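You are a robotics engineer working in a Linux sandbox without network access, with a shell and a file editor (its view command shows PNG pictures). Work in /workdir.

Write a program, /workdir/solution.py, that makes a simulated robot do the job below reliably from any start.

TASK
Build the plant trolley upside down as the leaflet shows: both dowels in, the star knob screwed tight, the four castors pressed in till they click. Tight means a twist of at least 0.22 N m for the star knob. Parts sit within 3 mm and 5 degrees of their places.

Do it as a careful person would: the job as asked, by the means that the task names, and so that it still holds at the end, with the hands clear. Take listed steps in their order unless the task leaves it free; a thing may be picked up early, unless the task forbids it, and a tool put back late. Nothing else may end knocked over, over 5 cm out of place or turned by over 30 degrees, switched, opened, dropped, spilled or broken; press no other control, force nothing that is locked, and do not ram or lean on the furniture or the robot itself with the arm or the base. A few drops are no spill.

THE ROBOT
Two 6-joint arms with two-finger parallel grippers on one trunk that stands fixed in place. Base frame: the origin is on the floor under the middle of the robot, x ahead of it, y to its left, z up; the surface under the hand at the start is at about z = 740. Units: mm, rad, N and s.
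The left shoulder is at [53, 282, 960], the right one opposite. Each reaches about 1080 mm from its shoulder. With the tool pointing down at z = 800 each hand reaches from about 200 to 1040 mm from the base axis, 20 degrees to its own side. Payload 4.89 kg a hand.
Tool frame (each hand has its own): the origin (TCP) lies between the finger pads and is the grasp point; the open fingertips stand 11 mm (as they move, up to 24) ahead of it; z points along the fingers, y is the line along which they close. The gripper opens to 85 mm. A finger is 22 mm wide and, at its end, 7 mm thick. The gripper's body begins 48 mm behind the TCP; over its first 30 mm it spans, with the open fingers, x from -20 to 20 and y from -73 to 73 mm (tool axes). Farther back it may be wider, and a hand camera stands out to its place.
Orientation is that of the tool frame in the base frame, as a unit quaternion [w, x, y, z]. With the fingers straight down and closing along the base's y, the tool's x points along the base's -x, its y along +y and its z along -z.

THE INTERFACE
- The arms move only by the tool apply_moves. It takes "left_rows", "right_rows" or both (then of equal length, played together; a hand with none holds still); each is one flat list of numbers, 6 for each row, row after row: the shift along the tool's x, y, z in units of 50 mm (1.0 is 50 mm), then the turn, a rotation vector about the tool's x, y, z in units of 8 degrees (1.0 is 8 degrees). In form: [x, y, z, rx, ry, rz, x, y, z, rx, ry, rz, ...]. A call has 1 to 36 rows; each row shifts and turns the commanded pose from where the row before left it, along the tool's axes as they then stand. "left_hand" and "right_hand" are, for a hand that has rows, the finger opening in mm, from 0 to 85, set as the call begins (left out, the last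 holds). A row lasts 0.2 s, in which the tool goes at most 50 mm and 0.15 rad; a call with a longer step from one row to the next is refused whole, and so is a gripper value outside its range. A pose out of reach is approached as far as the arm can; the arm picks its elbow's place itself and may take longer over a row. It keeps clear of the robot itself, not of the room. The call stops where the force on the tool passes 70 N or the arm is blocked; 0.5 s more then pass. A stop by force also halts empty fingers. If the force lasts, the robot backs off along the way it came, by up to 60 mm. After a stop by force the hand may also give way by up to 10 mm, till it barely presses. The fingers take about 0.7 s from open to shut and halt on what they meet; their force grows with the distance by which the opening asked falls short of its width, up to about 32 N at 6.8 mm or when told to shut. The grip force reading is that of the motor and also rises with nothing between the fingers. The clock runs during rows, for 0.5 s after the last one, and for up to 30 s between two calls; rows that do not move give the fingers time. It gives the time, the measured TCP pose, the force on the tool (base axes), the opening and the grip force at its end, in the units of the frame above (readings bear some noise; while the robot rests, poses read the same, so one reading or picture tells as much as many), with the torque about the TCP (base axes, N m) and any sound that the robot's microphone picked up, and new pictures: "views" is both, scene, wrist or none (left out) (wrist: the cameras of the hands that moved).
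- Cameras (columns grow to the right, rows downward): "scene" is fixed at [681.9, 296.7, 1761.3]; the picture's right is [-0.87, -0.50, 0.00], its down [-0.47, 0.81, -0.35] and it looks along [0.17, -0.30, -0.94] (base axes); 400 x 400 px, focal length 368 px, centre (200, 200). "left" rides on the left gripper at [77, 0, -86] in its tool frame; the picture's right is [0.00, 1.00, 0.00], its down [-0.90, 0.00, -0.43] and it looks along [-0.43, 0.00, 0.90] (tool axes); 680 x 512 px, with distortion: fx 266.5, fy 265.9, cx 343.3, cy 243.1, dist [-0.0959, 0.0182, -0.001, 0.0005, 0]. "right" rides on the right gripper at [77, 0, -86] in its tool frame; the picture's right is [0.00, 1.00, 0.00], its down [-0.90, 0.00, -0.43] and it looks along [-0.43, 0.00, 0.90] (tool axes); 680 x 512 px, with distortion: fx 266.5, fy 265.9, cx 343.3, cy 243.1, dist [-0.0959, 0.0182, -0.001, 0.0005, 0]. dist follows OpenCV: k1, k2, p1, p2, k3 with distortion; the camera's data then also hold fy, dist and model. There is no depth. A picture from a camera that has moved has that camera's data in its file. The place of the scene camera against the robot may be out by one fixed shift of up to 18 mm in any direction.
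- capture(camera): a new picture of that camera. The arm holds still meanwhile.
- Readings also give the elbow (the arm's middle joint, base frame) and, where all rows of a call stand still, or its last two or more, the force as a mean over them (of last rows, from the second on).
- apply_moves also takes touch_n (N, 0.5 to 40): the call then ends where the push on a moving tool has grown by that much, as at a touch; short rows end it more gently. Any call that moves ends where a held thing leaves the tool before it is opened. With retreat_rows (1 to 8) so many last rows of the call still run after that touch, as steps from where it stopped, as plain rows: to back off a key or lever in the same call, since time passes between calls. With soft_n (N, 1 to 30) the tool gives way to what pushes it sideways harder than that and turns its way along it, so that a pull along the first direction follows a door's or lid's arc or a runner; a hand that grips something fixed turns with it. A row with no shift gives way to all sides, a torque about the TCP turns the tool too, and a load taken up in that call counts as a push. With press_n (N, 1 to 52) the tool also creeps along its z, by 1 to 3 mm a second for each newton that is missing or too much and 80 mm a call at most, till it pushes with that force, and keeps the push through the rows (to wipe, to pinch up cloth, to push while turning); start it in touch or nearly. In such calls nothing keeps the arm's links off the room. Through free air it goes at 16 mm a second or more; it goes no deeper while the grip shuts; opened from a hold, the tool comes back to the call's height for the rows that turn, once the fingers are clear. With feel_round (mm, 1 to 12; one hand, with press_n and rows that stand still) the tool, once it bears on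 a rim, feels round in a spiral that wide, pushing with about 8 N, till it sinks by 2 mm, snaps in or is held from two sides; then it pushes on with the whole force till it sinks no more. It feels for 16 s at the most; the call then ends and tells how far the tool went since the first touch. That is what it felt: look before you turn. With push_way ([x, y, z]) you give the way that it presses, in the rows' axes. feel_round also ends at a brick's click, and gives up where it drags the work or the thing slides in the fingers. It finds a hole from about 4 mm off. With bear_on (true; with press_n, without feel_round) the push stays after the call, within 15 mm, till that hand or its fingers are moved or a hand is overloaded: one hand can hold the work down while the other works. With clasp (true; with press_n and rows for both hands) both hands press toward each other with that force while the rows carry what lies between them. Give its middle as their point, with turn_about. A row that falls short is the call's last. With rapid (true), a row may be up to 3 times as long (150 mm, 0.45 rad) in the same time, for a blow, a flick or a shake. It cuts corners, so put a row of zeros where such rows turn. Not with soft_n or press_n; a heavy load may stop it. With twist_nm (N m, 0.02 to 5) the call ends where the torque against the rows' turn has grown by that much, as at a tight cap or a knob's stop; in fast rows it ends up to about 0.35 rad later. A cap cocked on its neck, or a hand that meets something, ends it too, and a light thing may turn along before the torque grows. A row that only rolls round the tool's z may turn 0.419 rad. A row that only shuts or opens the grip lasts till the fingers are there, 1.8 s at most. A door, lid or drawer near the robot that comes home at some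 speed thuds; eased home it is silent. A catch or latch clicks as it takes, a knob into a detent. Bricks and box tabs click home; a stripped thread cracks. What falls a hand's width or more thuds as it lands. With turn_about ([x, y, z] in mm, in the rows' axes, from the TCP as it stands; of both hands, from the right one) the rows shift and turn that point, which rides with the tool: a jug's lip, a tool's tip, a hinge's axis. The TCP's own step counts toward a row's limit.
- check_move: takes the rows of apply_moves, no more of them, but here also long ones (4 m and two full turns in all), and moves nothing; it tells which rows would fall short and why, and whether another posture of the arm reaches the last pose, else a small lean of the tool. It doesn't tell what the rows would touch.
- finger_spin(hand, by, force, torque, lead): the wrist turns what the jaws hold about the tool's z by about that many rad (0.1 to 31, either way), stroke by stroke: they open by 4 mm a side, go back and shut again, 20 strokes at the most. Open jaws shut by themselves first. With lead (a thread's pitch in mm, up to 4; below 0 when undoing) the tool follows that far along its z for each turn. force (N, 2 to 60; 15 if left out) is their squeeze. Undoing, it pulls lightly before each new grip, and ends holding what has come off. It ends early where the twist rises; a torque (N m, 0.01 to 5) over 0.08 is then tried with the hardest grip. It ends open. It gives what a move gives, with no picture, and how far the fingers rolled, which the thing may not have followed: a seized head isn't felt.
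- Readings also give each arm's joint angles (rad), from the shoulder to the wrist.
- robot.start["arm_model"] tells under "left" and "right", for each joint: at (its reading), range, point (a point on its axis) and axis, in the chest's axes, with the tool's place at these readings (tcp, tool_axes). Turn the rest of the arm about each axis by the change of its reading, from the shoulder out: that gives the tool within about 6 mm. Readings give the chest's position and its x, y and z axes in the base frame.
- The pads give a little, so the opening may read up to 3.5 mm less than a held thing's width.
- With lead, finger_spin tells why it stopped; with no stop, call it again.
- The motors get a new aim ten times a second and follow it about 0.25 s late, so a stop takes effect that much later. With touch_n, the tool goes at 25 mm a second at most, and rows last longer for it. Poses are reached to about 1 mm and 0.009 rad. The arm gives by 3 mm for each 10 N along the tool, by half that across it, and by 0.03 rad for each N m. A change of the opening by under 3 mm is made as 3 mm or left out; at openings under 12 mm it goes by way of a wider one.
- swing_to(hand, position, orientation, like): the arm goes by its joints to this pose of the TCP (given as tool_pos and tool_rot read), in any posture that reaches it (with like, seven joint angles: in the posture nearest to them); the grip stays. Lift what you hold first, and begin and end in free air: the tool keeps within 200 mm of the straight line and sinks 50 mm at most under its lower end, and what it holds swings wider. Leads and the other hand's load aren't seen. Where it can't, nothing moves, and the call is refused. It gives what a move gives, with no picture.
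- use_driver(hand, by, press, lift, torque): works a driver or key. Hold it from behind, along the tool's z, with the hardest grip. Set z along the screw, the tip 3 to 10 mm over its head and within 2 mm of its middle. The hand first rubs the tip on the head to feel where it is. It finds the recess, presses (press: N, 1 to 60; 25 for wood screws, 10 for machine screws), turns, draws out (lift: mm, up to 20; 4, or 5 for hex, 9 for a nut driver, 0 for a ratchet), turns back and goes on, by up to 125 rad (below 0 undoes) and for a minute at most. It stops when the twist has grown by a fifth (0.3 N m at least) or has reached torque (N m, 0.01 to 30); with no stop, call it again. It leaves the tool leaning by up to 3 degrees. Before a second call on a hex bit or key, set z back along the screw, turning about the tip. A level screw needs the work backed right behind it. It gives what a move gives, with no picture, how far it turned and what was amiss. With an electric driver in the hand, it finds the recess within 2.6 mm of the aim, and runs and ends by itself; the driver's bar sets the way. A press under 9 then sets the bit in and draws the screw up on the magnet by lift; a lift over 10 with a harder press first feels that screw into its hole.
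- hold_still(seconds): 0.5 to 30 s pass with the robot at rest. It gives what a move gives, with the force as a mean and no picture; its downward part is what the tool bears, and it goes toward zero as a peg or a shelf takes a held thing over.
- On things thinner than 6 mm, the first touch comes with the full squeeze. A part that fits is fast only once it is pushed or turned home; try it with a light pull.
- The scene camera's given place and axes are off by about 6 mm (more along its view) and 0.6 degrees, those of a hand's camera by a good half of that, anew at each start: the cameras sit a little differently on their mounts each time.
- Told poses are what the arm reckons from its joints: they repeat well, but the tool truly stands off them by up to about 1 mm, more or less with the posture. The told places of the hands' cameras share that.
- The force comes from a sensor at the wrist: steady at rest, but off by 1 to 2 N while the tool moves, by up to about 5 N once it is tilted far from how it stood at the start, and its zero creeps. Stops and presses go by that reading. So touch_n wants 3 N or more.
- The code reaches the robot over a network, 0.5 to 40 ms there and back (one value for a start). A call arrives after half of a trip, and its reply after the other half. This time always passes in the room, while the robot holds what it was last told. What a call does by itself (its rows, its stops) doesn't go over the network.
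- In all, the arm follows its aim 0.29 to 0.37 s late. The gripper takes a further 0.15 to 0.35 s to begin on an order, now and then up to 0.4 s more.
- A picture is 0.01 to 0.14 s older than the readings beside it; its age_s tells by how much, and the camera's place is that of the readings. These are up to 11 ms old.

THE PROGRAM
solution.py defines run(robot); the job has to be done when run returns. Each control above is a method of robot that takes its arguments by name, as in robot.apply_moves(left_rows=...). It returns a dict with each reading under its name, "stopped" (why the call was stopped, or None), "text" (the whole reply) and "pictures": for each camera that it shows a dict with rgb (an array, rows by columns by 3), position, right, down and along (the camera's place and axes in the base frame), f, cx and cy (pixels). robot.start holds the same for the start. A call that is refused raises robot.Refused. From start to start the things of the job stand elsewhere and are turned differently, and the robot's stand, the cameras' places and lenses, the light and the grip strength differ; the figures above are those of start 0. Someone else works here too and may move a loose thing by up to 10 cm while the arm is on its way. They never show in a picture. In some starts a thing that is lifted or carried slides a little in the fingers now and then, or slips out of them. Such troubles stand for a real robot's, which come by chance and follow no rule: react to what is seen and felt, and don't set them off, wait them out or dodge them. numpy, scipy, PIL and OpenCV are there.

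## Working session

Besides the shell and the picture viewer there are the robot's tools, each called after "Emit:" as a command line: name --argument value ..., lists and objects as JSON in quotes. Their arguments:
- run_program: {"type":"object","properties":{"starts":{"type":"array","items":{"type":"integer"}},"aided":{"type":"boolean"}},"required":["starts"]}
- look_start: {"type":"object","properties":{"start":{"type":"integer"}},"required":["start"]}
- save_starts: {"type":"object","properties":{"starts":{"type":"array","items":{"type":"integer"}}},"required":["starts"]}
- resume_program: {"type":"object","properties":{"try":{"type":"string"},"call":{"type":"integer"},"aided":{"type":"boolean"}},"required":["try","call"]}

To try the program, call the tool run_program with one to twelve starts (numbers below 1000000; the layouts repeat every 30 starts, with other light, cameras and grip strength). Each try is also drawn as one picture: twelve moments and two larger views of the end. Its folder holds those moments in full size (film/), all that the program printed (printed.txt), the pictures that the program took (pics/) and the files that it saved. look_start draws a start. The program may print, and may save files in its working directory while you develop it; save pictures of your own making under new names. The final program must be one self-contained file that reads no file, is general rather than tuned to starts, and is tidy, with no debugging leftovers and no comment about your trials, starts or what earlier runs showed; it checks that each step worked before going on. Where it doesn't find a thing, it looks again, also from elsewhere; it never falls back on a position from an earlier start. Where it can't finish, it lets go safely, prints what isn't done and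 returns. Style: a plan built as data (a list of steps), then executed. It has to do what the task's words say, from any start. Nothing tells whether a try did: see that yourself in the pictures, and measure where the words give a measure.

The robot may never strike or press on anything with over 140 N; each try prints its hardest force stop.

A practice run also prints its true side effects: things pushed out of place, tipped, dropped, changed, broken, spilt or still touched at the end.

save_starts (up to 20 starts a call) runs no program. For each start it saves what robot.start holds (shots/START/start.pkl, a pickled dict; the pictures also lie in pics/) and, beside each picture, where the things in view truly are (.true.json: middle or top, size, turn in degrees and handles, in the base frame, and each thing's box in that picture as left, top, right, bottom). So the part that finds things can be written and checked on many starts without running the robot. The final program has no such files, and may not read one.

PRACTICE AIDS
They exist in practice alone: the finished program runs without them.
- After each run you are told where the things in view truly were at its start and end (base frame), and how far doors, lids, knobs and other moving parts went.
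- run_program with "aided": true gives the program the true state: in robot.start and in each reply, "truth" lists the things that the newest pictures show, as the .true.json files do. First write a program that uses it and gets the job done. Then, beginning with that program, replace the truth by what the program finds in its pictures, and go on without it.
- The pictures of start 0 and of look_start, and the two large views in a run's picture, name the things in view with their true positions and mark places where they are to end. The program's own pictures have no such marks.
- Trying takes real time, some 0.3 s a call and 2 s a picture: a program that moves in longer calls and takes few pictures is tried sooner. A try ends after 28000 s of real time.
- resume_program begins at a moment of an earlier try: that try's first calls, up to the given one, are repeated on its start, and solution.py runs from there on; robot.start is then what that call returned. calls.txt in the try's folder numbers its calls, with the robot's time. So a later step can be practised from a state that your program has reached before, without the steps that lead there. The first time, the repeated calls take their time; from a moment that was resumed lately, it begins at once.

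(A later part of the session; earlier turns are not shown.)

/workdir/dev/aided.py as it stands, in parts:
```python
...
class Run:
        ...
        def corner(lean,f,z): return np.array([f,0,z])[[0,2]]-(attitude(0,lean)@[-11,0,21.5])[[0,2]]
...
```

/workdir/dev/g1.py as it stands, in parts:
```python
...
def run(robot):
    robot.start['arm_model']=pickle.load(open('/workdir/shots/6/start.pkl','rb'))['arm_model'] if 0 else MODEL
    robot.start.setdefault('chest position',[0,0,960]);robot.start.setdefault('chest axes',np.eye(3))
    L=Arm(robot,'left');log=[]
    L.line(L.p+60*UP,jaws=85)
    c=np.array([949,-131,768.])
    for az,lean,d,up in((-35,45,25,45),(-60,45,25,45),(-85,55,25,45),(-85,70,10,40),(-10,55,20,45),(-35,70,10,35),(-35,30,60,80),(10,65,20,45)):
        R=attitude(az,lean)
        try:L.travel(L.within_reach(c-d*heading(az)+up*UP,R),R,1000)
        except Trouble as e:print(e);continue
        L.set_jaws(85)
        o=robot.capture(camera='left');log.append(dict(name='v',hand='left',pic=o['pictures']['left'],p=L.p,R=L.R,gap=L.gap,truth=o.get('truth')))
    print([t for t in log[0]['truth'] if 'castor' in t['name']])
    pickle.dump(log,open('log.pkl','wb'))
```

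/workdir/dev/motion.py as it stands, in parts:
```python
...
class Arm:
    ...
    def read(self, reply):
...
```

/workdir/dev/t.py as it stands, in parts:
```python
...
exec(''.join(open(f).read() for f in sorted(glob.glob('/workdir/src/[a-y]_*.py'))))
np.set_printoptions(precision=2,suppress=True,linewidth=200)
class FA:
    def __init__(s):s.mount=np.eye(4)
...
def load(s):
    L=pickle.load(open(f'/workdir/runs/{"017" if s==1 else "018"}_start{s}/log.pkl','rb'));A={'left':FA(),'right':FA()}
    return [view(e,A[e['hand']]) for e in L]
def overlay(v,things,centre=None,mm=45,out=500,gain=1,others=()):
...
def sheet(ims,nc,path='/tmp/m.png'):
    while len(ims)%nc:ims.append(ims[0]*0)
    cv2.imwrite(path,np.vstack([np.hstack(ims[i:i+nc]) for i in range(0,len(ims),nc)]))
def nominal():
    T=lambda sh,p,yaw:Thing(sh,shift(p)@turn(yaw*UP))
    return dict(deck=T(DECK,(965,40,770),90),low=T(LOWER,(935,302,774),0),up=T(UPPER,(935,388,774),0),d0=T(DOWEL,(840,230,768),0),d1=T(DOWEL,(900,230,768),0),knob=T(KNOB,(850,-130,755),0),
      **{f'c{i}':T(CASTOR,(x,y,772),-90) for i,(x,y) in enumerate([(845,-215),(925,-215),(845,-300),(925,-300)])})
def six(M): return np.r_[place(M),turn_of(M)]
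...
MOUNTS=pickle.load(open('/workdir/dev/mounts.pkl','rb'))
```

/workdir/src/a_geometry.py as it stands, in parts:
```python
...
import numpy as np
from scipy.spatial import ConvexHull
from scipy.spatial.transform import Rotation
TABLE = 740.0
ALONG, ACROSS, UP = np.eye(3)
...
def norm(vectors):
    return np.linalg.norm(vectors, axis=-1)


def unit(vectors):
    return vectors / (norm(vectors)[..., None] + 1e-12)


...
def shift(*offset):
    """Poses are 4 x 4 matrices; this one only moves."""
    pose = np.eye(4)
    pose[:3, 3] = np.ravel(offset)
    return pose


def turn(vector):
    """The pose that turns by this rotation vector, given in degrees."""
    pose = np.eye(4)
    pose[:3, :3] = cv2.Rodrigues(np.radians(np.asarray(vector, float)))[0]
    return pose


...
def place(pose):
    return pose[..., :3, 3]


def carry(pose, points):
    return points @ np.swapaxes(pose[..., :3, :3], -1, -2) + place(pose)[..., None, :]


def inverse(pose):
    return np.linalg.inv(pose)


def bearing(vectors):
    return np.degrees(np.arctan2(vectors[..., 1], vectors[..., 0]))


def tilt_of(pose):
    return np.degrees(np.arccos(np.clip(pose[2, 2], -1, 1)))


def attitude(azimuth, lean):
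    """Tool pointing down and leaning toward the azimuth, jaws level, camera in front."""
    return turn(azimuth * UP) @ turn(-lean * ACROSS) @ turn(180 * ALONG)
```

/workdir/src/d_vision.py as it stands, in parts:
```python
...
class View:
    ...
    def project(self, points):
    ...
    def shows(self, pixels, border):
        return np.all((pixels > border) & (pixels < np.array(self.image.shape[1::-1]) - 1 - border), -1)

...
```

View /tmp/m.png

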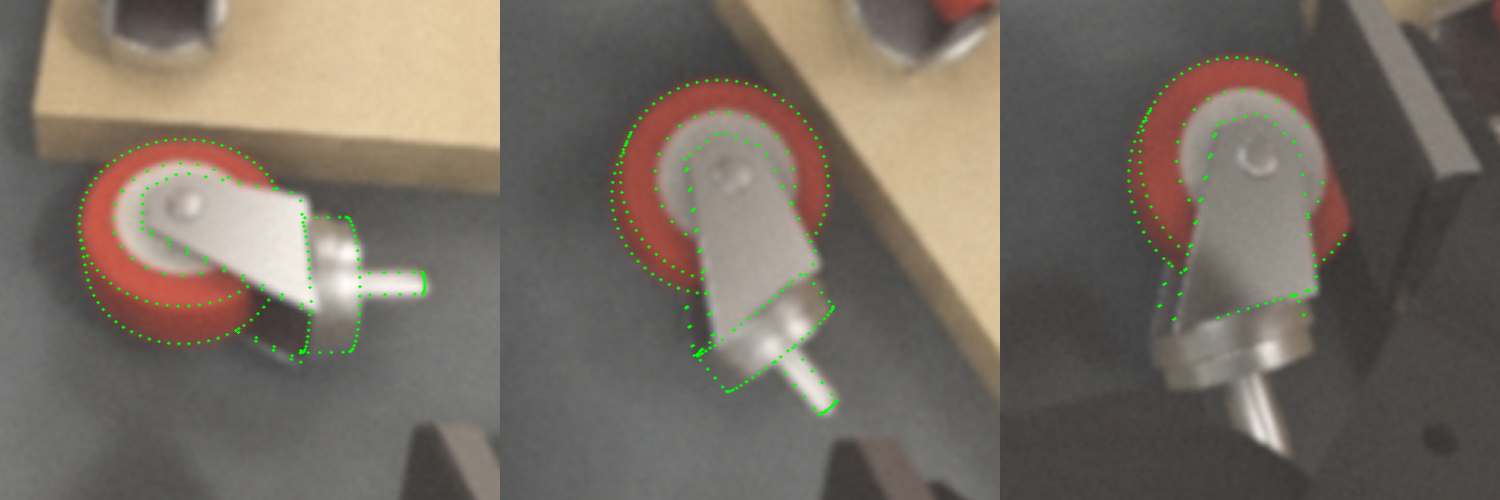

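```bash
cd /workdir; cat > /tmp/a.py <<'E'
exec(open('/workdir/dev/t.py').read())
P={'mat':[(1080,200,755),(960,200,755),(1050,-150,755),(1100,300,755),(980,-130,755),(820,180,755)],'deck':[(1020,80,770),(920,0,770),(920,90,770),(1020,-10,770)],'low':[(855,302,783),(975,302,783),(1015,302,783)],'up':[(875,388,783),(1000,388,783)],'dowel':[(840,230,781),(900,230,781)],'wheel':[(845,-226,822),(925,-226,822),(845,-311,822),(925,-311,822)],'knob':[(850,-130,778)],'table':[(750,100,740),(750,-100,740),(750,300,740)]}
def f(c): l=np.log(c);return np.array([l[0]-l[1],l[2]-l[1],l.mean()])
rows={k:[] for k in P};G=[]
for s in range(1,10):
    V=load(s);V[0].arm.mount=MOUNTS[s]
    for i,v in enumerate(V):
        if not(v.e['name'].startswith('survey') or i in(4,10)):continue
        g=np.median(v.image[420:500,300:380].reshape(-1,3),0)
        if s in(1,7):print(s,i,g,np.percentile(v.image,[.1,50,99.9]))
        for k,ps in P.items():
            if i>4 and k in('low','up','dowel') or i>33 and k in('deck','knob'):continue
            uv=v.project(np.array(ps,float));ok=v.shows(uv,3)&(uv[:,1]<270)
            for u,w in uv[ok]: rows[k].append(f(v.image[int(round(w)),int(round(u))])-f(g))
for k in P:
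    a=np.array(rows[k]);print(k,len(a),*np.percentile(a,[5,50,95],axis=0).T)
E
python3 /tmp/a.py
```

```text
1 0 [68.06 69.79 69.55] [ 58.37 134.92 237.49]
1 1 [69.77 70.94 70.93] [ 58.59 138.36 230.14]
1 2 [64.32 66.63 67.57] [ 52.71 122.5  213.41]
1 3 [67.19 68.57 68.5 ] [ 57.84 141.75 234.46]
1 4 [66.9  69.15 70.08] [ 55.23 124.25 225.64]
1 10 [70.87 73.47 74.33] [ 58.69 129.95 235.67]
1 34 [66.03 67.32 67.42] [ 55.45 131.02 227.39]
1 41 [81.18 81.32 86.75] [ 55.35 135.53 243.02]
1 42 [76.83 77.22 83.06] [ 49.07 121.57 220.89]
1 43 [84.79 84.26 89.47] [ 54.75 137.38 242.47]
7 0 [78.53 78.22 77.4 ] [ 58.39 135.92 253.25]
7 1 [73.25 72.95 72.56] [ 57.16 130.03 237.71]
7 2 [65.17 65.   64.19] [ 46.7  111.9  214.41]
7 3 [70.58 70.18 69.84] [ 54.31 132.79 237.97]
7 4 [77.42 77.44 76.7 ] [ 56.23 128.84 245.41]
7 10 [76.33 76.49 75.7 ] [ 55.78 126.73 237.87]
7 34 [72.12 71.54 71.29] [ 55.23 130.51 246.92]
7 41 [84.83 86.4  87.36] [ 55.6  145.01 254.96]
7 42 [83.01 84.83 85.92] [ 51.22 134.69 246.22]
7 43 [85.14 86.93 87.27] [ 52.77 137.44 247.94]
mat 270 [-0.1  -0.07 -0.05] [0.01 0.04 0.09] [0.44 0.58 0.72]
deck 171 [0.25 0.3  0.32] [-0.28 -0.24 -0.18] [0.4  0.53 0.64]
low 71 [0.02 0.05 0.07] [-0.19 -0.15 -0.11] [0.94 1.09 1.19]
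up 26 [0.11 0.13 0.19] [-0.38 -0.25 -0.2 ] [0.7  0.88 1.06]
dowel 45 [0.13 0.15 0.17] [-0.45 -0.41 -0.36] [0.71 0.92 1.02]
wheel 86 [0.09 0.73 0.77] [-0.17 -0.15 -0.11] [0.35 0.55 0.92]
knob 27 [-0.03 -0.01  0.01] [-0.02  0.    0.04] [0.2  0.36 0.49]
table 75 [0.04 0.06 0.09] [-0.18 -0.15 -0.12] [0.89 1.   1.14]
```

```bash
cd /workdir; sed -i 's/^from scipy.spatial import ConvexHull/from scipy.ndimage import maximum_filter, maximum_filter1d, uniform_filter1d\nfrom scipy.spatial import ConvexHull/' src/a_geometry.py
cat > src/b_shapes.py <<'E'


# -------------------------------------------------------------------- shapes

def box(xs, ys, zs):
    return np.array(list(product(xs, ys, zs)), float)


def ring(radius, z=0.0, count=24, first=0.0):
    """Points round the z axis; the radius may differ from point to point."""
    angles = np.radians(first + np.arange(count) * 360 / count)
    return np.c_[radius * np.cos(angles), radius * np.sin(angles), np.full(count, z)]


def drum(radius, low, high, count=24, first=0.0):
    return np.vstack([ring(radius, low, count, first), ring(radius, high, count, first)])


def edge(a, b, normals):
    """Marks along a straight edge. A mark is a point, its tangent and the normals of its two faces."""
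    count = int(np.ceil(norm(b - a) ** 0.75 / 1.6))
    return np.array([[a + (b - a) * (i + 0.5) / count, unit(b - a), *normals] for i in range(count)])


def rim(diameter, pose):
    """Marks round the mouth of a hole whose axis is the pose's z."""
    out = ring(1.0) @ pose[:3, :3].T
    normal = np.tile(pose[:3, 2], (len(out), 1))
    return np.stack([place(pose) + out * diameter / 2, np.cross(normal, out), normal, -out], 1)


class Solid:
    """A convex piece of a shape."""

    def __init__(self, corners):
        hull = ConvexHull(corners)
        self.corners = hull.points[hull.vertices]
        self.faces = np.unique(hull.equations.round(5), axis=0)
        marks = []
        for face, (triangle, neighbours) in enumerate(zip(hull.simplices, hull.neighbors)):
            for k, other in enumerate(neighbours):
                normals = hull.equations[[face, other], :3]
                if other > face and normals[0] @ normals[1] < 0.9999:
                    marks.append(edge(*hull.points[np.delete(triangle, k)], normals))
        self.marks = np.vstack(marks)

    def heights(self, points):
        return points @ self.faces[:, :3].T + self.faces[:, 3]

    def hides(self, points, eye, margin):
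        """Which of the points have this piece, grown by the margin, between them and the eye."""
        rise = (eye - points) @ self.faces[:, :3].T + 1e-9
        crossing = (margin - self.heights(points)) / rise
        return np.where(rise < 0, crossing, 0).max(1, initial=0) < np.where(rise > 0, crossing, 1).min(1, initial=1)


class Shape:
    """A form in its own axes: convex pieces, and the marks that a picture shows of it."""

    def __init__(self, pieces, marks=(), outlined=True):
        self.solids = [Solid(corners) for corners in pieces]
        edges = []
        for solid in self.solids:
            buried = [other.heights(solid.marks[:, 0]).max(1) < 0.05 for other in self.solids if other is not solid]
            edges.append(solid.marks[~np.any(buried + [np.zeros(len(solid.marks), bool)], 0)])
        self.points = np.vstack([*pieces, np.vstack(edges)[::4, 0]])
        self.radius = norm(self.points).max()
        self.marks = np.vstack([*marks, *edges] if outlined else marks)


def fingertip(gap):
    """How far the fingers' ends stand ahead of the TCP at this opening."""
    return np.sqrt(57.15 ** 2 - (gap / 2 - 6) ** 2) - 33


@lru_cache
def gripper(gap):
    """The gripper in the tool's axes. Its marks are the borders of the grey strips on the pads."""
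    y, z = gap / 2, fingertip(gap)
    finger = [[box((-11, 11), (y, y + 7), (z - 37.5, z))],
              [box((-7.5, 7.5), (y + 7, y + 14), (z - 9,)), box((-7.5, 7.5), (y + 7, y + 19), (z - 44,))],
              [box((-19.5, 19.5), (y + 3, y + 16), (z - 50, z - 43)), box((-19.5, 19.5), (6, 20), (-88,))],
              [box((-14, 14), (y + 8, y + 36), (z - 54, z - 43)), box((-14, 14), (30, 73), (-95,))]]
    palm = np.vstack([box((-18, 18), (-24, 24), (-48,)), box((-37, 37), (-40, 40), (-100, -75))])
    marks = []
    for side in (-1, 1):
        strip = box((11,), (side * (y + 1.64), side * (y + 6.69)), (z - 37.6, z - 3.7))
        marks += [edge(strip[a], strip[b], (ALONG, UP)) for a, b in ((0, 1), (2, 3), (0, 2), (1, 3)) + ((0, 2), (1, 3)) * 2]
    pieces = [np.vstack(piece) * [1, side, 1] for piece in finger for side in (-1, 1)]
    return Shape(pieces + [palm], marks, outlined=False)


@lru_cache
def hand_points(gap):
    """Points of the gripper and of its camera, for judging clearance."""
    y, z = gap / 2, fingertip(gap)
    pads = box((-11, -6, 0, 6, 11), (-y - 7, -y, y, y + 7), (z - 20, z - 10, z - 5, z))
    return np.vstack([pads, *(solid.corners for solid in gripper(gap).solids[2:]), box((55, 100), (-25, 0, 25), (-115, -75))])
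E
cat > src/c_parts.py <<'E'


# --------------------------------------------------------------------- parts

@dataclass(eq=False)
class Grip:
    tool: np.ndarray    # the tool's pose in the part's axes
    width: float
    cost: float         # how much less welcome it is than the best grip
    final: bool         # whether the part can be fitted with it, or only moved


def grips(rest, point, azimuths, leans, width, behind=0, on_pad=(-11, 0), cost=0.0, final=True):
    """Grips on a part that lies as rest says, with the camera on either side; the first lean is the best.

    The spot on_pad (across, and back from the tip) comes so far behind the point; by default it is
    the pads' lowest corner.
    """
    to_tcp = shift(-on_pad[0], 0, on_pad[1] - fingertip(width))
    return [Grip(inverse(rest) @ shift(point) @ turn(azimuth * UP) @ shift(-behind * ALONG) @ attitude(0, lean)
                 @ to_tcp @ turn(roll * UP), width, cost + abs(lean - leans[0]) / 100, final)
            for azimuth, lean, roll in product(azimuths, leans, (0, 180))]


@dataclass(eq=False)
class Kind:
    """A kind of part. Its origin is the middle of its coloured pieces, and z is up once it is fitted."""
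    name: str
    shape: Shape
    colour: tuple       # as seen where the gripper's palm reads 70
    coloured: int       # so many of the shape's first pieces have that colour
    period: int         # degrees about z after which it is the same again
    rests: list         # the ways it can lie on a flat top; it comes in the first
    foot: tuple = (0, 0, 0)     # the point that goes to the place named in the plan
    grips: list = ()
    twins: list = (np.eye(4),)  # turns that leave it the same, and so give more grips
    yaws: list = (0, 180)       # turns about z in which it may be fitted

    def height(self, rest):
        return -carry(rest, self.shape.points)[:, 2].min()


UPRIGHT, INVERTED, ON_SIDE, ON_OTHER_SIDE = (turn(angle * ALONG) for angle in (0, 180, 90, -90))
ANY_YAW = range(0, 360, 5)


def deck():
    shape = Shape([drum(125 / np.cos(np.pi / 8), -15, 0, 8, 22.5), drum(4, 0, 27)],
                  [rim(10.6, shift(x, 0, 0)) for x in (-60, 60)])
    return Kind("deck", shape, (156, 117, 92), 1, 180, [UPRIGHT])


def dowel():
    lying = turn(-90 * ACROSS)
    return Kind("dowel", Shape([drum(5, -13, 13)]), (205, 176, 118), 1, 10, [UPRIGHT, lying], (0, 0, -13),
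                grips(UPRIGHT, UP, [0], [35, 25, 45], 10, behind=3)
                + grips(lying, -4 * UP, [0], [40, 30, 50, 15], 10, behind=7, final=False),
                [flip @ turn(yaw * UP) for flip in (UPRIGHT, INVERTED) for yaw in range(0, 360, 10)], ANY_YAW)


def batten(name, colour, notch_side, holes):
    """It lies along x; holes: {x: diameter}."""
    sides = -20, 20
    pieces = [box((20.3, 120), sides, (-9, 9)), box((-120, -20.3), sides, (-9, 9)),
              box((-20.3, 20.3), sides, (0, -9 * notch_side))]
    rims = [rim(size, face @ shift(x, 0, 0 if x == 0 and side == notch_side else 9))
            for x, size in holes.items() for side, face in ((1, UPRIGHT), (-1, INVERTED))]
    return Kind(name, Shape(pieces, rims), colour, 3, 180, [UPRIGHT, INVERTED, ON_SIDE], (0, 0, -9),
                grips(UPRIGHT, -6 * UP, [0, 180], [40, 35, 30, 45, 50, 55], 40, behind=43)
                + grips(UPRIGHT, -6 * UP, [0, 180], [40, 20], 40, behind=0, cost=0.5, final=False))


def knob():
    outline = ring(17.3 + 3.1 * np.cos(np.radians(np.arange(72) * 30)), count=72)
    lobes = [np.vstack([np.roll(outline, 6 - 12 * k, 0)[[0, 3, 4, 5, 6, 7, 8, 9, 12]], np.zeros(3)]) for k in range(6)]
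    shape = Shape([np.vstack([lobe - 6.3 * UP, lobe + 6.3 * UP]) for lobe in lobes] + [drum(11.5, -16.7, -6.3)])
    return Kind("star knob", shape, (88, 88, 88), 7, 60, [UPRIGHT, INVERTED, ON_SIDE, turn(59 * ALONG)], (0, 0, -16.7),
                grips(UPRIGHT, -14 * UP, [0], [45, 50], 35.5, behind=1)
                + grips(UPRIGHT, np.zeros(3), [90], range(0, 360, 15), 40.5, on_pad=(0, 2), cost=0.5, final=False),
                [turn(yaw * UP) for yaw in range(0, 360, 60)], ANY_YAW)


def castor():
    """Its stem points down and its wheel trails along x."""
    foot = np.array([-11, 0, -31])
    legs = [np.vstack([foot + box((-11.5, 13.7), ys, (8.6,)), *(carry(ON_SIDE, ring(8, -y, 6)) for y in ys)])
            for ys in ((9.7, 11.2), (-11.2, -9.7))]
    shape = Shape([carry(ON_SIDE, drum(19.8, -7.6, 7.6, 32)), carry(ON_SIDE, drum(13.1, -7.8, 7.8)), *legs,
                   foot + drum(13.3, 0, 8.6), foot + drum(3, -15, 0, 12)])
    by_fork = (grips(UPRIGHT, foot + [9, 0, 12], [0], [50, 45, 57], 23)
               + grips(UPRIGHT, foot + [0, 0, 6], [180], [50, 45, 55], 26)
               + grips(UPRIGHT, np.zeros(3), [0], range(0, 360, 15), 23, on_pad=(0, 14), cost=0.7))
    by_tread = [grip for rest, stem in ((ON_SIDE, 90), (ON_OTHER_SIDE, -90)) for grip in
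                grips(rest, -10 * UP, [stem], [38, 32, 44], 39.5, behind=4, cost=0.5)
                + grips(rest, -10 * UP, stem + np.array([-25, 25, 155, 180, 205]), [35, 20], 39.5, 3, cost=0.7, final=False)
                + grips(rest, 1.5 * UP, stem + np.array([0, 180]), [35, 20], 39.5, 1, cost=1.2, final=False)]
    return Kind("castor", shape, (190, 92, 80), 1, 360, [UPRIGHT, ON_SIDE, ON_OTHER_SIDE, turn(58 * ACROSS), turn(-102 * ACROSS)],
                foot, by_fork + by_tread, yaws=ANY_YAW)


DECK, DOWEL, KNOB, CASTOR = deck(), dowel(), knob(), castor()
LOWER = batten("lower batten", (212, 201, 172), 1, {-100: 8.8, -60: 11.2, 0: 9, 60: 11.2, 100: 8.8})
UPPER = batten("upper batten", (203, 175, 130), -1, {-100: 8.8, 0: 9, 100: 8.8})
MAT_COLOUR = 107, 115, 120


class Thing:
    def __init__(self, kind, pose, shape=None):
        self.kind, self.pose, self.shape = kind, pose, shape or kind.shape
        self.support = 0.0      # the share of its marks that the last fit found in the pictures

    @property
    def at(self):
        return place(self.pose)

    def pieces(self):
        return [carry(self.pose, solid.corners) for solid in self.shape.solids]
E
cat > src/d_vision.py <<'E'


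# -------------------------------------------------------------------- vision

def paint(canvas, pixels, value):
    cv2.fillConvexPoly(canvas, cv2.convexHull(np.round(pixels * 16).astype(np.int32)), float(value), shift=4)


def tone(rgb):
    """Redness, blueness and brightness, in logarithms."""
    return np.log(np.maximum(rgb, 1)) @ np.float32([[1, 0, 1 / 3], [-1, -1, 1 / 3], [0, 1, 1 / 3]])


class View:
    """A picture from a hand's camera."""

    def __init__(self, picture, arm):
        self.arm, self.hand = arm, Thing(None, arm.pose, gripper(round(arm.gap)))
        self.told = shift(picture["position"])
        axes = np.transpose([picture["right"], picture["down"], picture["along"]])
        self.told[:3, :3] = Rotation.from_matrix(axes).as_matrix()
        self.focal = np.array([picture["f"], picture.get("fy", picture["f"])])
        self.centre = np.array([picture["cx"], picture["cy"]])
        self.distortion = picture.get("dist", np.zeros(5))
        self.image = cv2.GaussianBlur(picture["rgb"].astype(np.float32), (0, 0), 0.7)

    @property
    def camera(self):
        return self.told @ self.arm.mount

    def project(self, points):
        camera = self.camera
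        local = (points - place(camera)) @ camera[:3, :3]
        flat = local[..., :2] / np.maximum(local[..., 2:], 1.0)
        k1, k2, p1, p2, k3 = self.distortion
        r2 = np.minimum((flat ** 2).sum(-1, keepdims=True), 4.0)
        bent = flat * (1 + r2 * (k1 + r2 * (k2 + r2 * k3)) + 2 * flat @ [[p2], [p1]]) + r2 * [p2, p1]
        return bent * self.focal + self.centre

    def outline(self, thing, others):
        """The points and tangents of those marks of the thing that this view should show."""
        eye = place(self.camera)
        points, tangents, first, second = np.swapaxes(thing.shape.marks @ thing.pose[:3, :3].T, 0, 1)
        points = points + thing.at
        facing = [((eye - points) * normals).sum(1) > 0 for normals in (first, second)]
        sharp = (first * second).sum(1) < 0.8
        pixels, size = self.project(points), np.array(self.image.shape[1::-1])
        keep = ((facing[0] != facing[1]) | (sharp & facing[0])) & np.all((pixels > 6) & (pixels < size - 7), 1)
        points, tangents = points[keep], tangents[keep]
        for cover in {thing, self.hand, *others}:
            local = carry(inverse(cover.pose), np.vstack([eye, points]))
            near = norm(np.cross(local[0], unit(local[1:] - local[0]))) < cover.shape.radius
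            if near.any():
                margin = -0.1 if cover is thing else 0.8
                hidden = np.any([solid.hides(local[1:], local[0], margin) for solid in cover.shape.solids], 0)
                points, tangents = points[~hidden], tangents[~hidden]
        return points, tangents

    def measure(self, points, tangents, window):
        """Across each mark: pixels to the nearest edge in the picture, its strength, and pixels per mm of shift."""
        pixels = self.project(points)
        normals = unit(self.project(points + 0.1 * tangents) - pixels) @ [[0, 1], [-1, 0]]
        steps = np.arange(-window - 1, window + 1.1, 0.5)
        grid = (pixels[:, None] + normals[:, None] * steps[:, None]).astype(np.float32)
        profile = cv2.remap(self.image, grid, None, cv2.INTER_CUBIC, borderMode=cv2.BORDER_REPLICATE)
        slope = norm(profile[:, 2:] - profile[:, :-2])
        left, middle, right = slope[:, :-2], slope[:, 1:-1], slope[:, 2:]
        merit = np.sqrt(middle) * np.exp(-(steps[2:-2] / window) ** 2) * ((middle >= left) & (middle > right))
        best = np.arange(len(points)), merit.argmax(1)
        fine = (left - right)[best] / np.minimum((left + right - 2 * middle)[best], -1e-3) / 4
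        strength = np.clip((middle[best] - 2.5) / 10, 0, 1) * (merit[best] > 0)
        gain = ((self.project(points + 0.1 * np.eye(3)[:, None]) - pixels) * normals).sum(2).T * 10
        return steps[2:-2][best[1]] + np.clip(fine, -0.3, 0.3), strength, gain

    def likeness(self, colour, known):
        """Two layers: how well each pixel has the colour, and whether it is free of the known things."""
        u, v = np.int32(self.project(carry(self.hand.pose, np.array([[26.0, 0, -60]])))[0])
        palm = np.median(self.image[v - 30:v + 30, u - 20:u + 20], (0, 1))
        wanted = tone(np.minimum(np.array(colour) * palm / 70, 252))
        spread = np.r_[0.035 + 0.15 * np.abs(tone(np.array(colour))[:2]), 0.27]
        match = np.exp(-0.5 * (((tone(self.image) - wanted) / spread) ** 2).sum(2)).astype(np.float32)
        free = np.ones_like(match)
        for thing in (self.hand, *known):
            for corners in thing.pieces():
                paint(free, self.project(corners), 0)
        free = cv2.erode(free, np.ones((5, 5)))
        return np.dstack([match * free, free])

    def flatten(self, layers, xs, ys, z):
        """The layers as they lie on a level plane, x down the rows."""
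        points = np.dstack([*np.meshgrid(xs, ys, indexing="ij"), np.full((len(xs), len(ys)), z)])
        return cv2.remap(layers, self.project(points).astype(np.float32), None, cv2.INTER_LINEAR)


def leverage(pose, points, gain):
    """Pixels per mm and per degree that the points move with the pose, in its own axes."""
    axes = pose[:3, :3]
    return np.c_[gain @ axes, np.radians(np.cross(points - place(pose), gain)) @ axes]


def fit(sightings, slack, others=(), windows=(5, 3, 2, 2), mount_slack=None):
    """Moves things till their marks lie on the edges in the pictures, and notes their support.

    sightings: (thing, view) pairs. slack: for each thing that may move, how far it is likely to be
    off (mm along and degrees about its own axes). With mount_slack the camera's mount is fitted too.
    """
    arm = sightings[0][1].arm
    start, mount = {thing: thing.pose for thing in slack}, arm.mount
    spread = np.r_[np.ravel(list(slack.values())), mount_slack or [1e-3] * 6]
    change = np.zeros(len(spread))
    for window in windows:
        rows, misses, hits = [np.diag(1 / spread)], [-change / spread], {thing: [] for thing, _ in sightings}
        for thing, view in sightings:
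            points, tangents = view.outline(thing, others)
            if len(points) == 0:
                continue
            miss, strength, gain = view.measure(points, tangents, window)
            row = np.zeros((len(points), len(spread)))
            row[:, -6:] = -leverage(view.camera, points, gain)
            if thing in slack:
                first = 6 * list(slack).index(thing)
                row[:, first:first + 6] = leverage(thing.pose, points, gain)
            weight = np.sqrt(strength / (1 + (3 * miss / window) ** 2))
            rows.append(row * weight[:, None])
            misses.append(miss * weight)
            hits[thing].extend(strength * np.exp(-(miss / 1.3) ** 2))
        change += np.linalg.lstsq(np.vstack(rows), np.concatenate(misses), rcond=None)[0]
        moves = [shift(x[:3]) @ turn(x[3:]) for x in change.reshape(-1, 6)]
        for thing, move in zip(slack, moves):
            thing.pose = start[thing] @ move
        if mount_slack:
            arm.mount = mount @ moves[-1]
    for thing, found in hits.items():
        thing.support = sum(found) / (len(found) + 5)


def seat_camera(view):
    """A first correction of the camera's mount, from where the picture shows the open pads."""
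    results = []
    for offset in product((-5, -2.5, 0, 2.5, 5), (-5, 0, 5), (-4, 0, 4)):
        view.arm.mount = shift(offset)
        fit([(view.hand, view)], {}, windows=(6, 4, 2, 2), mount_slack=[4, 4, 4, 0.01, 0.01, 0.01])
        results.append((view.hand.support, view.arm.mount))
    view.arm.mount = max(results, key=lambda result: result[0])[1]


def stencil(kind, pose, cell):
    """A filter that answers 1 where the kind's colour lies as this pose shows it from above, with none around."""
    half = int(kind.shape.radius / cell) + 4
    inside = np.zeros((2 * half + 1, 2 * half + 1), np.float32)
    for index, corners in sorted(enumerate(Thing(kind, pose).pieces()), key=lambda piece: piece[1][:, 2].max()):
        paint(inside, corners[:, 1::-1] / cell + half, index < kind.coloured)
    around = cv2.dilate(inside, cv2.getStructuringElement(cv2.MORPH_ELLIPSE, (7, 7))) - inside
    return inside / inside.sum() - around / around.sum()


def hunches(kind, rests, views, centre, reach, known):
    """Rough poses, best first, at which the views show the kind's colour in its shape."""
    cell = np.clip(kind.shape.radius / 25, 1.5, 6)
    xs, ys = (np.arange(-far, far, cell) + middle for far, middle in zip(reach, centre))
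    layers = [view.likeness(kind.colour, known) for view in views]

    @lru_cache
    def plane(z):
        total = sum(view.flatten(layer, xs, ys, z) for view, layer in zip(views, layers))
        return total[..., 0] / (total[..., 1] + 0.3)

    found = []
    for rest in rests:
        period = kind.period if abs(rest[2, 2]) > 0.99 else 360
        poses = [turn(yaw * UP) @ rest for yaw in range(0, period, 4 if kind.shape.radius > 100 else 15)]
        lift = max(corners[:, 2].max() for corners in Thing(kind, rest).pieces()[:kind.coloured]) / 2
        levels = 8 * (round((TABLE + kind.height(rest) + lift) / 8) + np.arange(7))
        scores, heights = [], []
        for pose in poses:
            kernel = stencil(kind, pose, cell)
            stack = np.array([cv2.filter2D(plane(z), -1, kernel, borderType=cv2.BORDER_CONSTANT) for z in levels])
            scores.append(stack.max(0))
            heights.append(stack.argmax(0).astype(np.uint8))
        scores = np.array(scores)
        for k, i, j in np.argwhere((scores > 0.15) & (scores == maximum_filter(scores, (3, 7, 7), mode="wrap"))):
            found.append((scores[k, i, j], shift(xs[i], ys[j], levels[heights[k][i, j]] - lift) @ poses[k]))
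    return sorted(found, key=lambda hunch: -hunch[0])


def search(kind, rests, views, centre, reach, known, tries=10):
    """The best match of the kind within reach (x, y) of the centre, or None."""
    best, best_merit = None, 0
    for score, pose in hunches(kind, rests, views, centre, reach, known)[:tries]:
        thing = Thing(kind, pose)
        fit([(thing, view) for view in views], {thing: [6] * 6}, known, (9, 6, 4, 3, 2, 2))
        merit = thing.support * score ** 0.3
        if DEBUG: print('    ',kind.name,round(score,2),round(thing.support,2),thing.at,round(tilt_of(thing.pose)),round(bearing(thing.pose[:3,0])))
        if thing.support > 0.35 and merit > best_merit:
            best, best_merit = thing, merit
    return best
E
python3 - <<'E'
s=open('/workdir/dev/t.py').read()
s=s.replace("np.set_printoptions(precision=2","DEBUG=0\nnp.set_printoptions(precision=2")
s=s.replace("(850,-130,755)","(850,-130,771.7)").replace("T(CASTOR,(x,y,772),-90)","T(CASTOR,(x,y-11,803),-90)")
open('/workdir/dev/t.py','w').write(s)
E
cat > /tmp/a.py <<'E'
exec(open('/workdir/dev/t.py').read())
for s in range(1,10):
    V=load(s);arm=V[0].arm;t0=time.time()
    seat_camera(V[0]);fit([(V[0].hand,V[0])],{},windows=(2,));print(s,six(arm.mount)[:3],'true',six(MOUNTS[s]),round(V[0].hand.support,2),round(time.time()-t0,1))
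    known=[];DEBUG=s==2
    for kind,vs,c,r in((DECK,[0],(900,0),(400,600)),(LOWER,[0,2,3],(950,40),(220,460)),(UPPER,[0,2,3],(950,40),(220,460)),(KNOB,[0,1,34],(950,40),(220,460)),(DOWEL,[0,2,3],(950,40),(220,460)),(DOWEL,[0,2,3],(950,40),(220,460))):
        t0=time.time();t=search(kind,kind.rests[:1],[V[i] for i in vs if i<30],c,r,known,6)
        if t:known.append(t);print('  ',kind.name,t.at,round(tilt_of(t.pose),1),round(bearing(t.pose[:3,0]),1),round(t.support,2),round(time.time()-t0,1))
        else:print('  ',kind.name,'NONE')
E
python3 /tmp/a.py
```

```text
1 [-2.79  0.75 -1.78] true [-2.31  1.78 -4.21  0.09  0.05  0.31] 0.45 0.3
   deck [966.86  40.71 767.36] 0.2 90.2 0.92 1.2
   lower batten [936.01 302.71 771.34] 1.1 0.3 0.87 1.0
   upper batten [935.85 388.84 771.61] 0.2 0.3 0.9 0.6
   star knob [ 852.55 -129.69  769.95] 0.7 0.4 0.83 0.9
   dowel [901.89 229.87 766.76] 0.7 -0.9 0.69 0.9
   dowel [841.74 230.13 770.17] 4.0 0.1 0.69 0.9
2 [-1.11  6.13 -5.67] true [-1.41  5.86 -6.26  0.01  0.15 -0.1 ] 0.82 0.3
   deck NONE
   lower batten NONE
   upper batten NONE
     star knob 0.21 0.11 [910.62 175.31 756.8 ] 4 54
     star knob 0.19 0.03 [835.42 147.28 789.25] 3 7
     star knob 0.19 0.06 [827.64 152.61 767.47] 4 14
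     star knob 0.16 0.22 [819.39 -14.16 752.85] 8 0
   star knob NONE
     dowel 0.24 0.0 [734.5 330.  753.5] 0 0
     dowel 0.24 0.0 [734.5 342.  761.5] 0 0
     dowel 0.24 0.0 [734.5 351.  753.5] 0 0
     dowel 0.21 0.37 [970.93  28.41 771.43] 8 0
     dowel 0.2 0.3 [965.3   43.76 774.76] 15 1
     dowel 0.19 0.61 [964.91  40.14 782.84] 9 0
   dowel [964.91  40.14 782.84] 8.7 0.3 0.61 0.6
     dowel 0.24 0.0 [734.5 330.  753.5] 0 0
     dowel 0.24 0.0 [734.5 342.  761.5] 0 0
     dowel 0.24 0.0 [734.5 351.  753.5] 0 0
     dowel 0.19 0.12 [798.61  15.78 801.54] 1 0
     dowel 0.19 0.0 [757.  342.  801.5] 0 0
     dowel 0.18 0.0 [742.  348.  769.5] 0 0
   dowel NONE
3 [ 2.71  3.07 -4.46] true [ 2.6   3.24 -4.95  0.19 -0.02 -0.23] 0.72 0.3
   deck NONE
   lower batten NONE
   upper batten NONE
   star knob NONE
   dowel [899.   230.11 768.3 ] 5.4 1.7 0.64 0.8
   dowel NONE
4 [-3.07  0.24 -0.83] true [-2.83  0.57 -0.89  0.12 -0.16 -0.12] 0.8 0.3
   deck [964.75  39.65 769.54] 0.2 89.9 0.9 1.2
   lower batten [935.08 301.81 774.14] 1.4 -0.1 0.83 1.2
   upper batten [935.22 387.34 773.92] 0.6 -0.0 0.83 0.9
   star knob [ 849.08 -131.91  769.35] 0.4 0.1 0.79 1.0
   dowel [898.14 232.23 780.95] 3.3 -0.7 0.7 0.8
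   dowel [840.01 230.18 771.71] 2.2 0.5 0.63 0.8
5 [0.16 0.6  3.9 ] true [ 0.72  0.59  3.75 -0.02 -0.38 -0.21] 0.76 0.3
   deck [964.66  38.65 769.35] 0.6 89.7 0.92 1.2
   lower batten [934.85 301.29 773.38] 1.8 -0.3 0.76 1.1
   upper batten [935.46 387.03 772.68] 0.7 -0.2 0.79 0.8
   star knob [ 848.17 -132.8   770.08] 0.4 0.3 0.77 1.0
   dowel [897.9  231.23 779.93] 1.5 -0.4 0.7 0.9
   dowel [839.86 229.33 770.78] 1.6 -1.0 0.66 0.9
6 [ 3.27 -1.44 -4.83] true [ 3.05 -1.68 -4.34  0.02  0.12 -0.12] 0.82 0.2
   deck [965.01  40.55 770.41] 0.2 89.9 0.85 0.8
   lower batten [935.34 302.52 775.23] 1.7 -0.1 0.84 0.8
   upper batten [935.34 388.49 775.24] 1.0 -0.1 0.68 0.6
   star knob [ 850.02 -130.04  770.8 ] 1.3 0.6 0.72 0.7
   dowel [839.89 230.95 772.41] 1.0 0.4 0.63 0.6
   dowel [898.27 232.31 780.72] 3.3 0.6 0.6 0.6
7 [ 4.29 -0.33  0.34] true [4.29 0.17 0.31 0.07 0.1  0.15] 0.83 0.2
   deck [965.61  40.99 769.68] 0.2 90.1 0.89 0.8
   lower batten [935.05 302.38 774.2 ] 1.4 0.2 0.85 0.8
   upper batten [934.74 388.46 773.89] 0.4 0.1 0.88 0.6
   star knob [ 851.29 -129.27  771.84] 0.8 0.7 0.82 0.7
   dowel [839.98 230.01 771.67] 0.2 0.5 0.69 0.5
   dowel [900.39 229.42 769.02] 2.9 0.7 0.65 0.6
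8 [-3.86 -3.65 -1.16] true [-0.76 -2.03  4.39  0.08 -0.45 -0.16] 0.53 0.2
   deck NONE
   lower batten NONE
   upper batten NONE
   star knob NONE
   dowel NONE
   dowel NONE
9 [-6.64  0.48 -1.59] true [-3.29  1.82  3.13 -0.07  0.22  0.3 ] 0.49 0.2
   deck NONE
   lower batten NONE
   upper batten NONE
   star knob NONE
   dowel [973.76  39.84 772.31] 6.2 0.0 0.43 0.6
   dowel [1160.93   -3.26  784.24] 7.8 -0.3 0.39 0.9
```

```bash
cd /workdir; python3 - <<'E'
s=open('src/d_vision.py').read()
s=s.replace('''        u, v = np.int32(self.project(carry(self.hand.pose, np.array([[26.0, 0, -60]])))[0])
        palm = np.median(self.image[v - 30:v + 30, u - 20:u + 20], (0, 1))
''','''        middle = self.image.shape[1] // 2
        palm = np.median(self.image[-70:-10, middle - 30:middle + 30], (0, 1))
''')
s=s.replace("product((-5, -2.5, 0, 2.5, 5), (-5, 0, 5), (-4, 0, 4))","product(range(-9, 10, 3), range(-9, 10, 3), range(-8, 9, 4))")
s=s.replace("windows=(6, 4, 2, 2), mount_slack=[4, 4, 4,","windows=(5, 3, 2, 2), mount_slack=[6, 6, 6,")
open('src/d_vision.py','w').write(s)
s=open('/tmp/a.py').read().replace("DEBUG=s==2","DEBUG=0").replace("(DOWEL,[0,2,3]","(DOWEL,[1,2,3,4,7]")
open('/tmp/a.py','w').write(s)
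E
python3 /tmp/a.py | awk '/^[0-9]/{printf "\n%s",$0;next}{gsub(/ +/," ");printf " |%s",$0}'
cat > /tmp/b.py <<'E'
exec(open('/workdir/dev/t.py').read())
r=[]
for s in range(30):
    st=pickle.load(open(f'/workdir/shots/{s}/start.pkl','rb'))
    for h in('left','right'):
        A=FA();A.pose=shift(st[h+'_tool_pos']);A.pose[:3,:3]=Rotation.from_quat(np.roll(st[h+'_tool_rot'],-1)).as_matrix();A.gap=85
        v=View(st['pictures'][h],A);seat_camera(v);fit([(v.hand,v)],{},windows=(2,));r.append(np.r_[place(A.mount),v.hand.support])
r=np.array(r);print();print(r.mean(0),r.std(0),r.min(0),r.max(0));print(np.sort(r[:,3]))
E
python3 /tmp/b.py
```

```text
1 [-2.78  2.17 -4.75] true [-2.31  1.78 -4.21  0.09  0.05  0.31] 0.69 1.7 | deck [965.5 41.62 770.18] 0.2 90.2 0.92 1.3 | lower batten [935.23 303.8 774.72] 1.4 0.3 0.87 1.3 | upper batten [940.45 389.41 775.41] 0.3 0.4 0.56 0.9 | star knob NONE | dowel [840.85 231. 772.63] 0.5 0.7 0.68 1.6 | dowel [900.72 230.91 769.83] 1.2 -1.7 0.68 1.5
2 [-1.11  6.13 -5.67] true [-1.41  5.86 -6.26  0.01  0.15 -0.1 ] 0.82 1.7 | deck [965.31 40.89 769.3 ] 0.1 89.8 0.87 1.2 | lower batten [935.14 302.32 774.14] 0.9 -0.1 0.88 1.2 | upper batten [935.02 388.24 774.34] 0.8 -0.1 0.86 0.9 | star knob [ 850.22 -128.12 772.04] 0.5 0.2 0.81 1.0 | dowel [839.18 229.7 761.35] 4.7 -0.2 0.68 1.3 | dowel [899.87 230.35 771.57] 1.7 -0.8 0.69 1.3
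3 [ 2.72  2.98 -4.27] true [ 2.6   3.24 -4.95  0.19 -0.02 -0.23] 0.72 1.7 | deck [964.28 40.18 768.68] 0.2 89.7 0.88 1.2 | lower batten [934.65 302.07 773.78] 1.5 -0.2 0.87 1.2 | upper batten [934.92 387.81 773.67] 0.1 -0.2 0.85 0.9 | star knob [ 848.56 -130.16 769.37] 0.1 -0.0 0.83 0.8 | dowel [839.08 231.24 774.38] 0.5 -0.6 0.68 1.1 | dowel [899.23 230.06 771.26] 1.8 -1.0 0.67 1.0
4 [-3.07  0.23 -0.8 ] true [-2.83  0.57 -0.89  0.12 -0.16 -0.12] 0.79 1.7 | deck [964.77 39.64 769.49] 0.2 89.8 0.9 1.2 | lower batten [935.08 301.8 774.11] 1.4 -0.1 0.83 1.3 | upper batten [935.23 387.33 773.88] 0.6 -0.0 0.83 0.9 | star knob [ 849.09 -131.91 769.33] 0.4 -0.0 0.79 1.1 | dowel [899.45 229.75 772.68] 1.3 0.3 0.66 1.3 | dowel [840.3 230.64 775.06] 1.6 1.2 0.63 1.3
5 [0.16 0.58 3.93] true [ 0.72  0.59  3.75 -0.02 -0.38 -0.21] 0.76 1.7 | deck [964.68 38.65 769.31] 0.6 89.7 0.92 1.2 | lower batten [934.86 301.3 773.32] 2.0 -0.3 0.76 1.2 | upper batten [935.47 387.02 772.66] 0.7 -0.2 0.79 0.9 | star knob [ 848.19 -132.76 770.09] 0.4 0.2 0.77 1.0 | dowel [899.15 229.35 773.8 ] 1.9 0.2 0.68 1.4 | dowel [839.99 229.45 773.39] 0.9 -0.9 0.63 1.4
6 [ 3.27 -1.46 -4.87] true [ 3.05 -1.68 -4.34  0.02  0.12 -0.12] 0.82 1.7 | deck [965. 40.53 770.43] 0.2 89.9 0.85 1.3 | lower batten [935.35 302.51 775.26] 1.7 -0.1 0.84 1.2 | upper batten [935.24 388.16 775.34] 0.2 -0.1 0.86 1.0 | star knob [ 850.02 -130.04 770.86] 1.3 0.7 0.73 1.0 | dowel [839.7 231.53 775.33] 0.9 -0.6 0.64 1.3 | dowel [899.82 230.06 772.15] 1.7 0.8 0.6 1.2
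7 [ 4.3  -0.33  0.34] true [4.29 0.17 0.31 0.07 0.1  0.15] 0.83 1.7 | deck [965.62 40.98 769.68] 0.2 90.1 0.89 1.2 | lower batten [935.05 302.38 774.19] 1.4 0.2 0.85 1.3 | upper batten [934.75 388.46 773.88] 0.4 0.1 0.88 0.9 | star knob [ 851.29 -129.29 771.82] 0.8 0.7 0.82 1.1 | dowel [839.58 229.42 768.66] 0.5 0.3 0.73 1.3 | dowel [899.98 230.21 773.5 ] 1.0 1.3 0.64 1.3
8 [-1.19 -2.43  4.82] true [-0.76 -2.03  4.39  0.08 -0.45 -0.16] 0.79 1.1 | deck [963.78 38.22 769.4 ] 0.6 89.8 0.88 1.0 | lower batten [934.43 301.01 772.97] 1.5 -0.2 0.78 0.9 | upper batten [934.9 386.88 772.78] 0.9 -0.1 0.85 0.8 | star knob [ 847.35 -134.94 767.83] 1.0 0.5 0.76 0.9 | dowel [839.15 228.42 768.93] 2.6 1.9 0.71 1.2 | dowel [898.54 229.06 774.23] 0.8 -0.3 0.63 1.1
9 [-3.84  2.2   2.87] true [-3.29  1.82  3.13 -0.07  0.22  0.3 ] 0.69 0.9 | deck [965.96 41.64 770.2 ] 0.2 90.3 0.88 0.8 | lower batten [935.64 303.41 774.17] 0.8 0.3 0.8 0.9 | upper batten [935.02 389.89 774.23] 0.8 0.2 0.82 0.6 | star knob [ 852.56 -128.34 772.84] 2.5 0.7 0.73 0.7 | dowel [841.22 230.85 772.77] 0.9 -0.2 0.73 1.1 | dowel [901.04 230.85 771.19] 1.9 -0.6 0.64 1.0
[0.11 0.36 0.14 0.79] [2.52 2.04 4.47 0.09] [-6.09 -5.1  -9.68  0.55] [ 5.32  5.84 11.08  0.91]
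[0.55 0.55 0.55 0.61 0.62 0.64 0.66 0.66 0.67 0.68 0.7  0.71 0.71 0.73 0.73 0.73 0.74 0.74 0.77 0.78 0.78 0.78 0.79 0.8  0.8  0.8  0.8  0.81 0.81 0.82 0.82 0.82 0.83 0.83 0.83 0.84 0.84 0.84 0.85
 0.85 0.86 0.86 0.86 0.86 0.86 0.86 0.86 0.87 0.87 0.87 0.88 0.88 0.88 0.88 0.88 0.89 0.89 0.89 0.9  0.91]
```

```bash
cd /workdir; cat > /tmp/a.py <<'E'
exec(open('/workdir/dev/t.py').read())
ims=[]
for s in (3,6):
    V=load(s);V[0].arm.mount=MOUNTS[s];N=nominal()
    for i,d in((2,'d0'),(3,'d1'),(4,'d0'),(4,'d1'),(5,'d1'),(16,'e')):
        t=N.get(d) or Thing(DOWEL,shift(965,100,773));ims.append(overlay(V[i],[t] if s==3 else [],t.at+4*UP,16,270,1.0))
sheet(ims,6)
V=load(1);V[0].arm.mount=MOUNTS[1]
for v in V[:2]:
    u,w=np.int32(v.project(np.array([850,-130,778.])));print(v.image[w,u],np.median(v.image[-70:-10,310:370],(0,1)),v.likeness(KNOB.colour,[])[w,u])
E
rm -f /tmp/m.png; python3 /tmp/a.py
```

```text
[100.33 103.11 109.37] [66.73 68.05 67.47] [0.11 1.  ]
[106.   109.69 115.65] [69.87 71.06 71.1 ] [0.21 1.  ]
```

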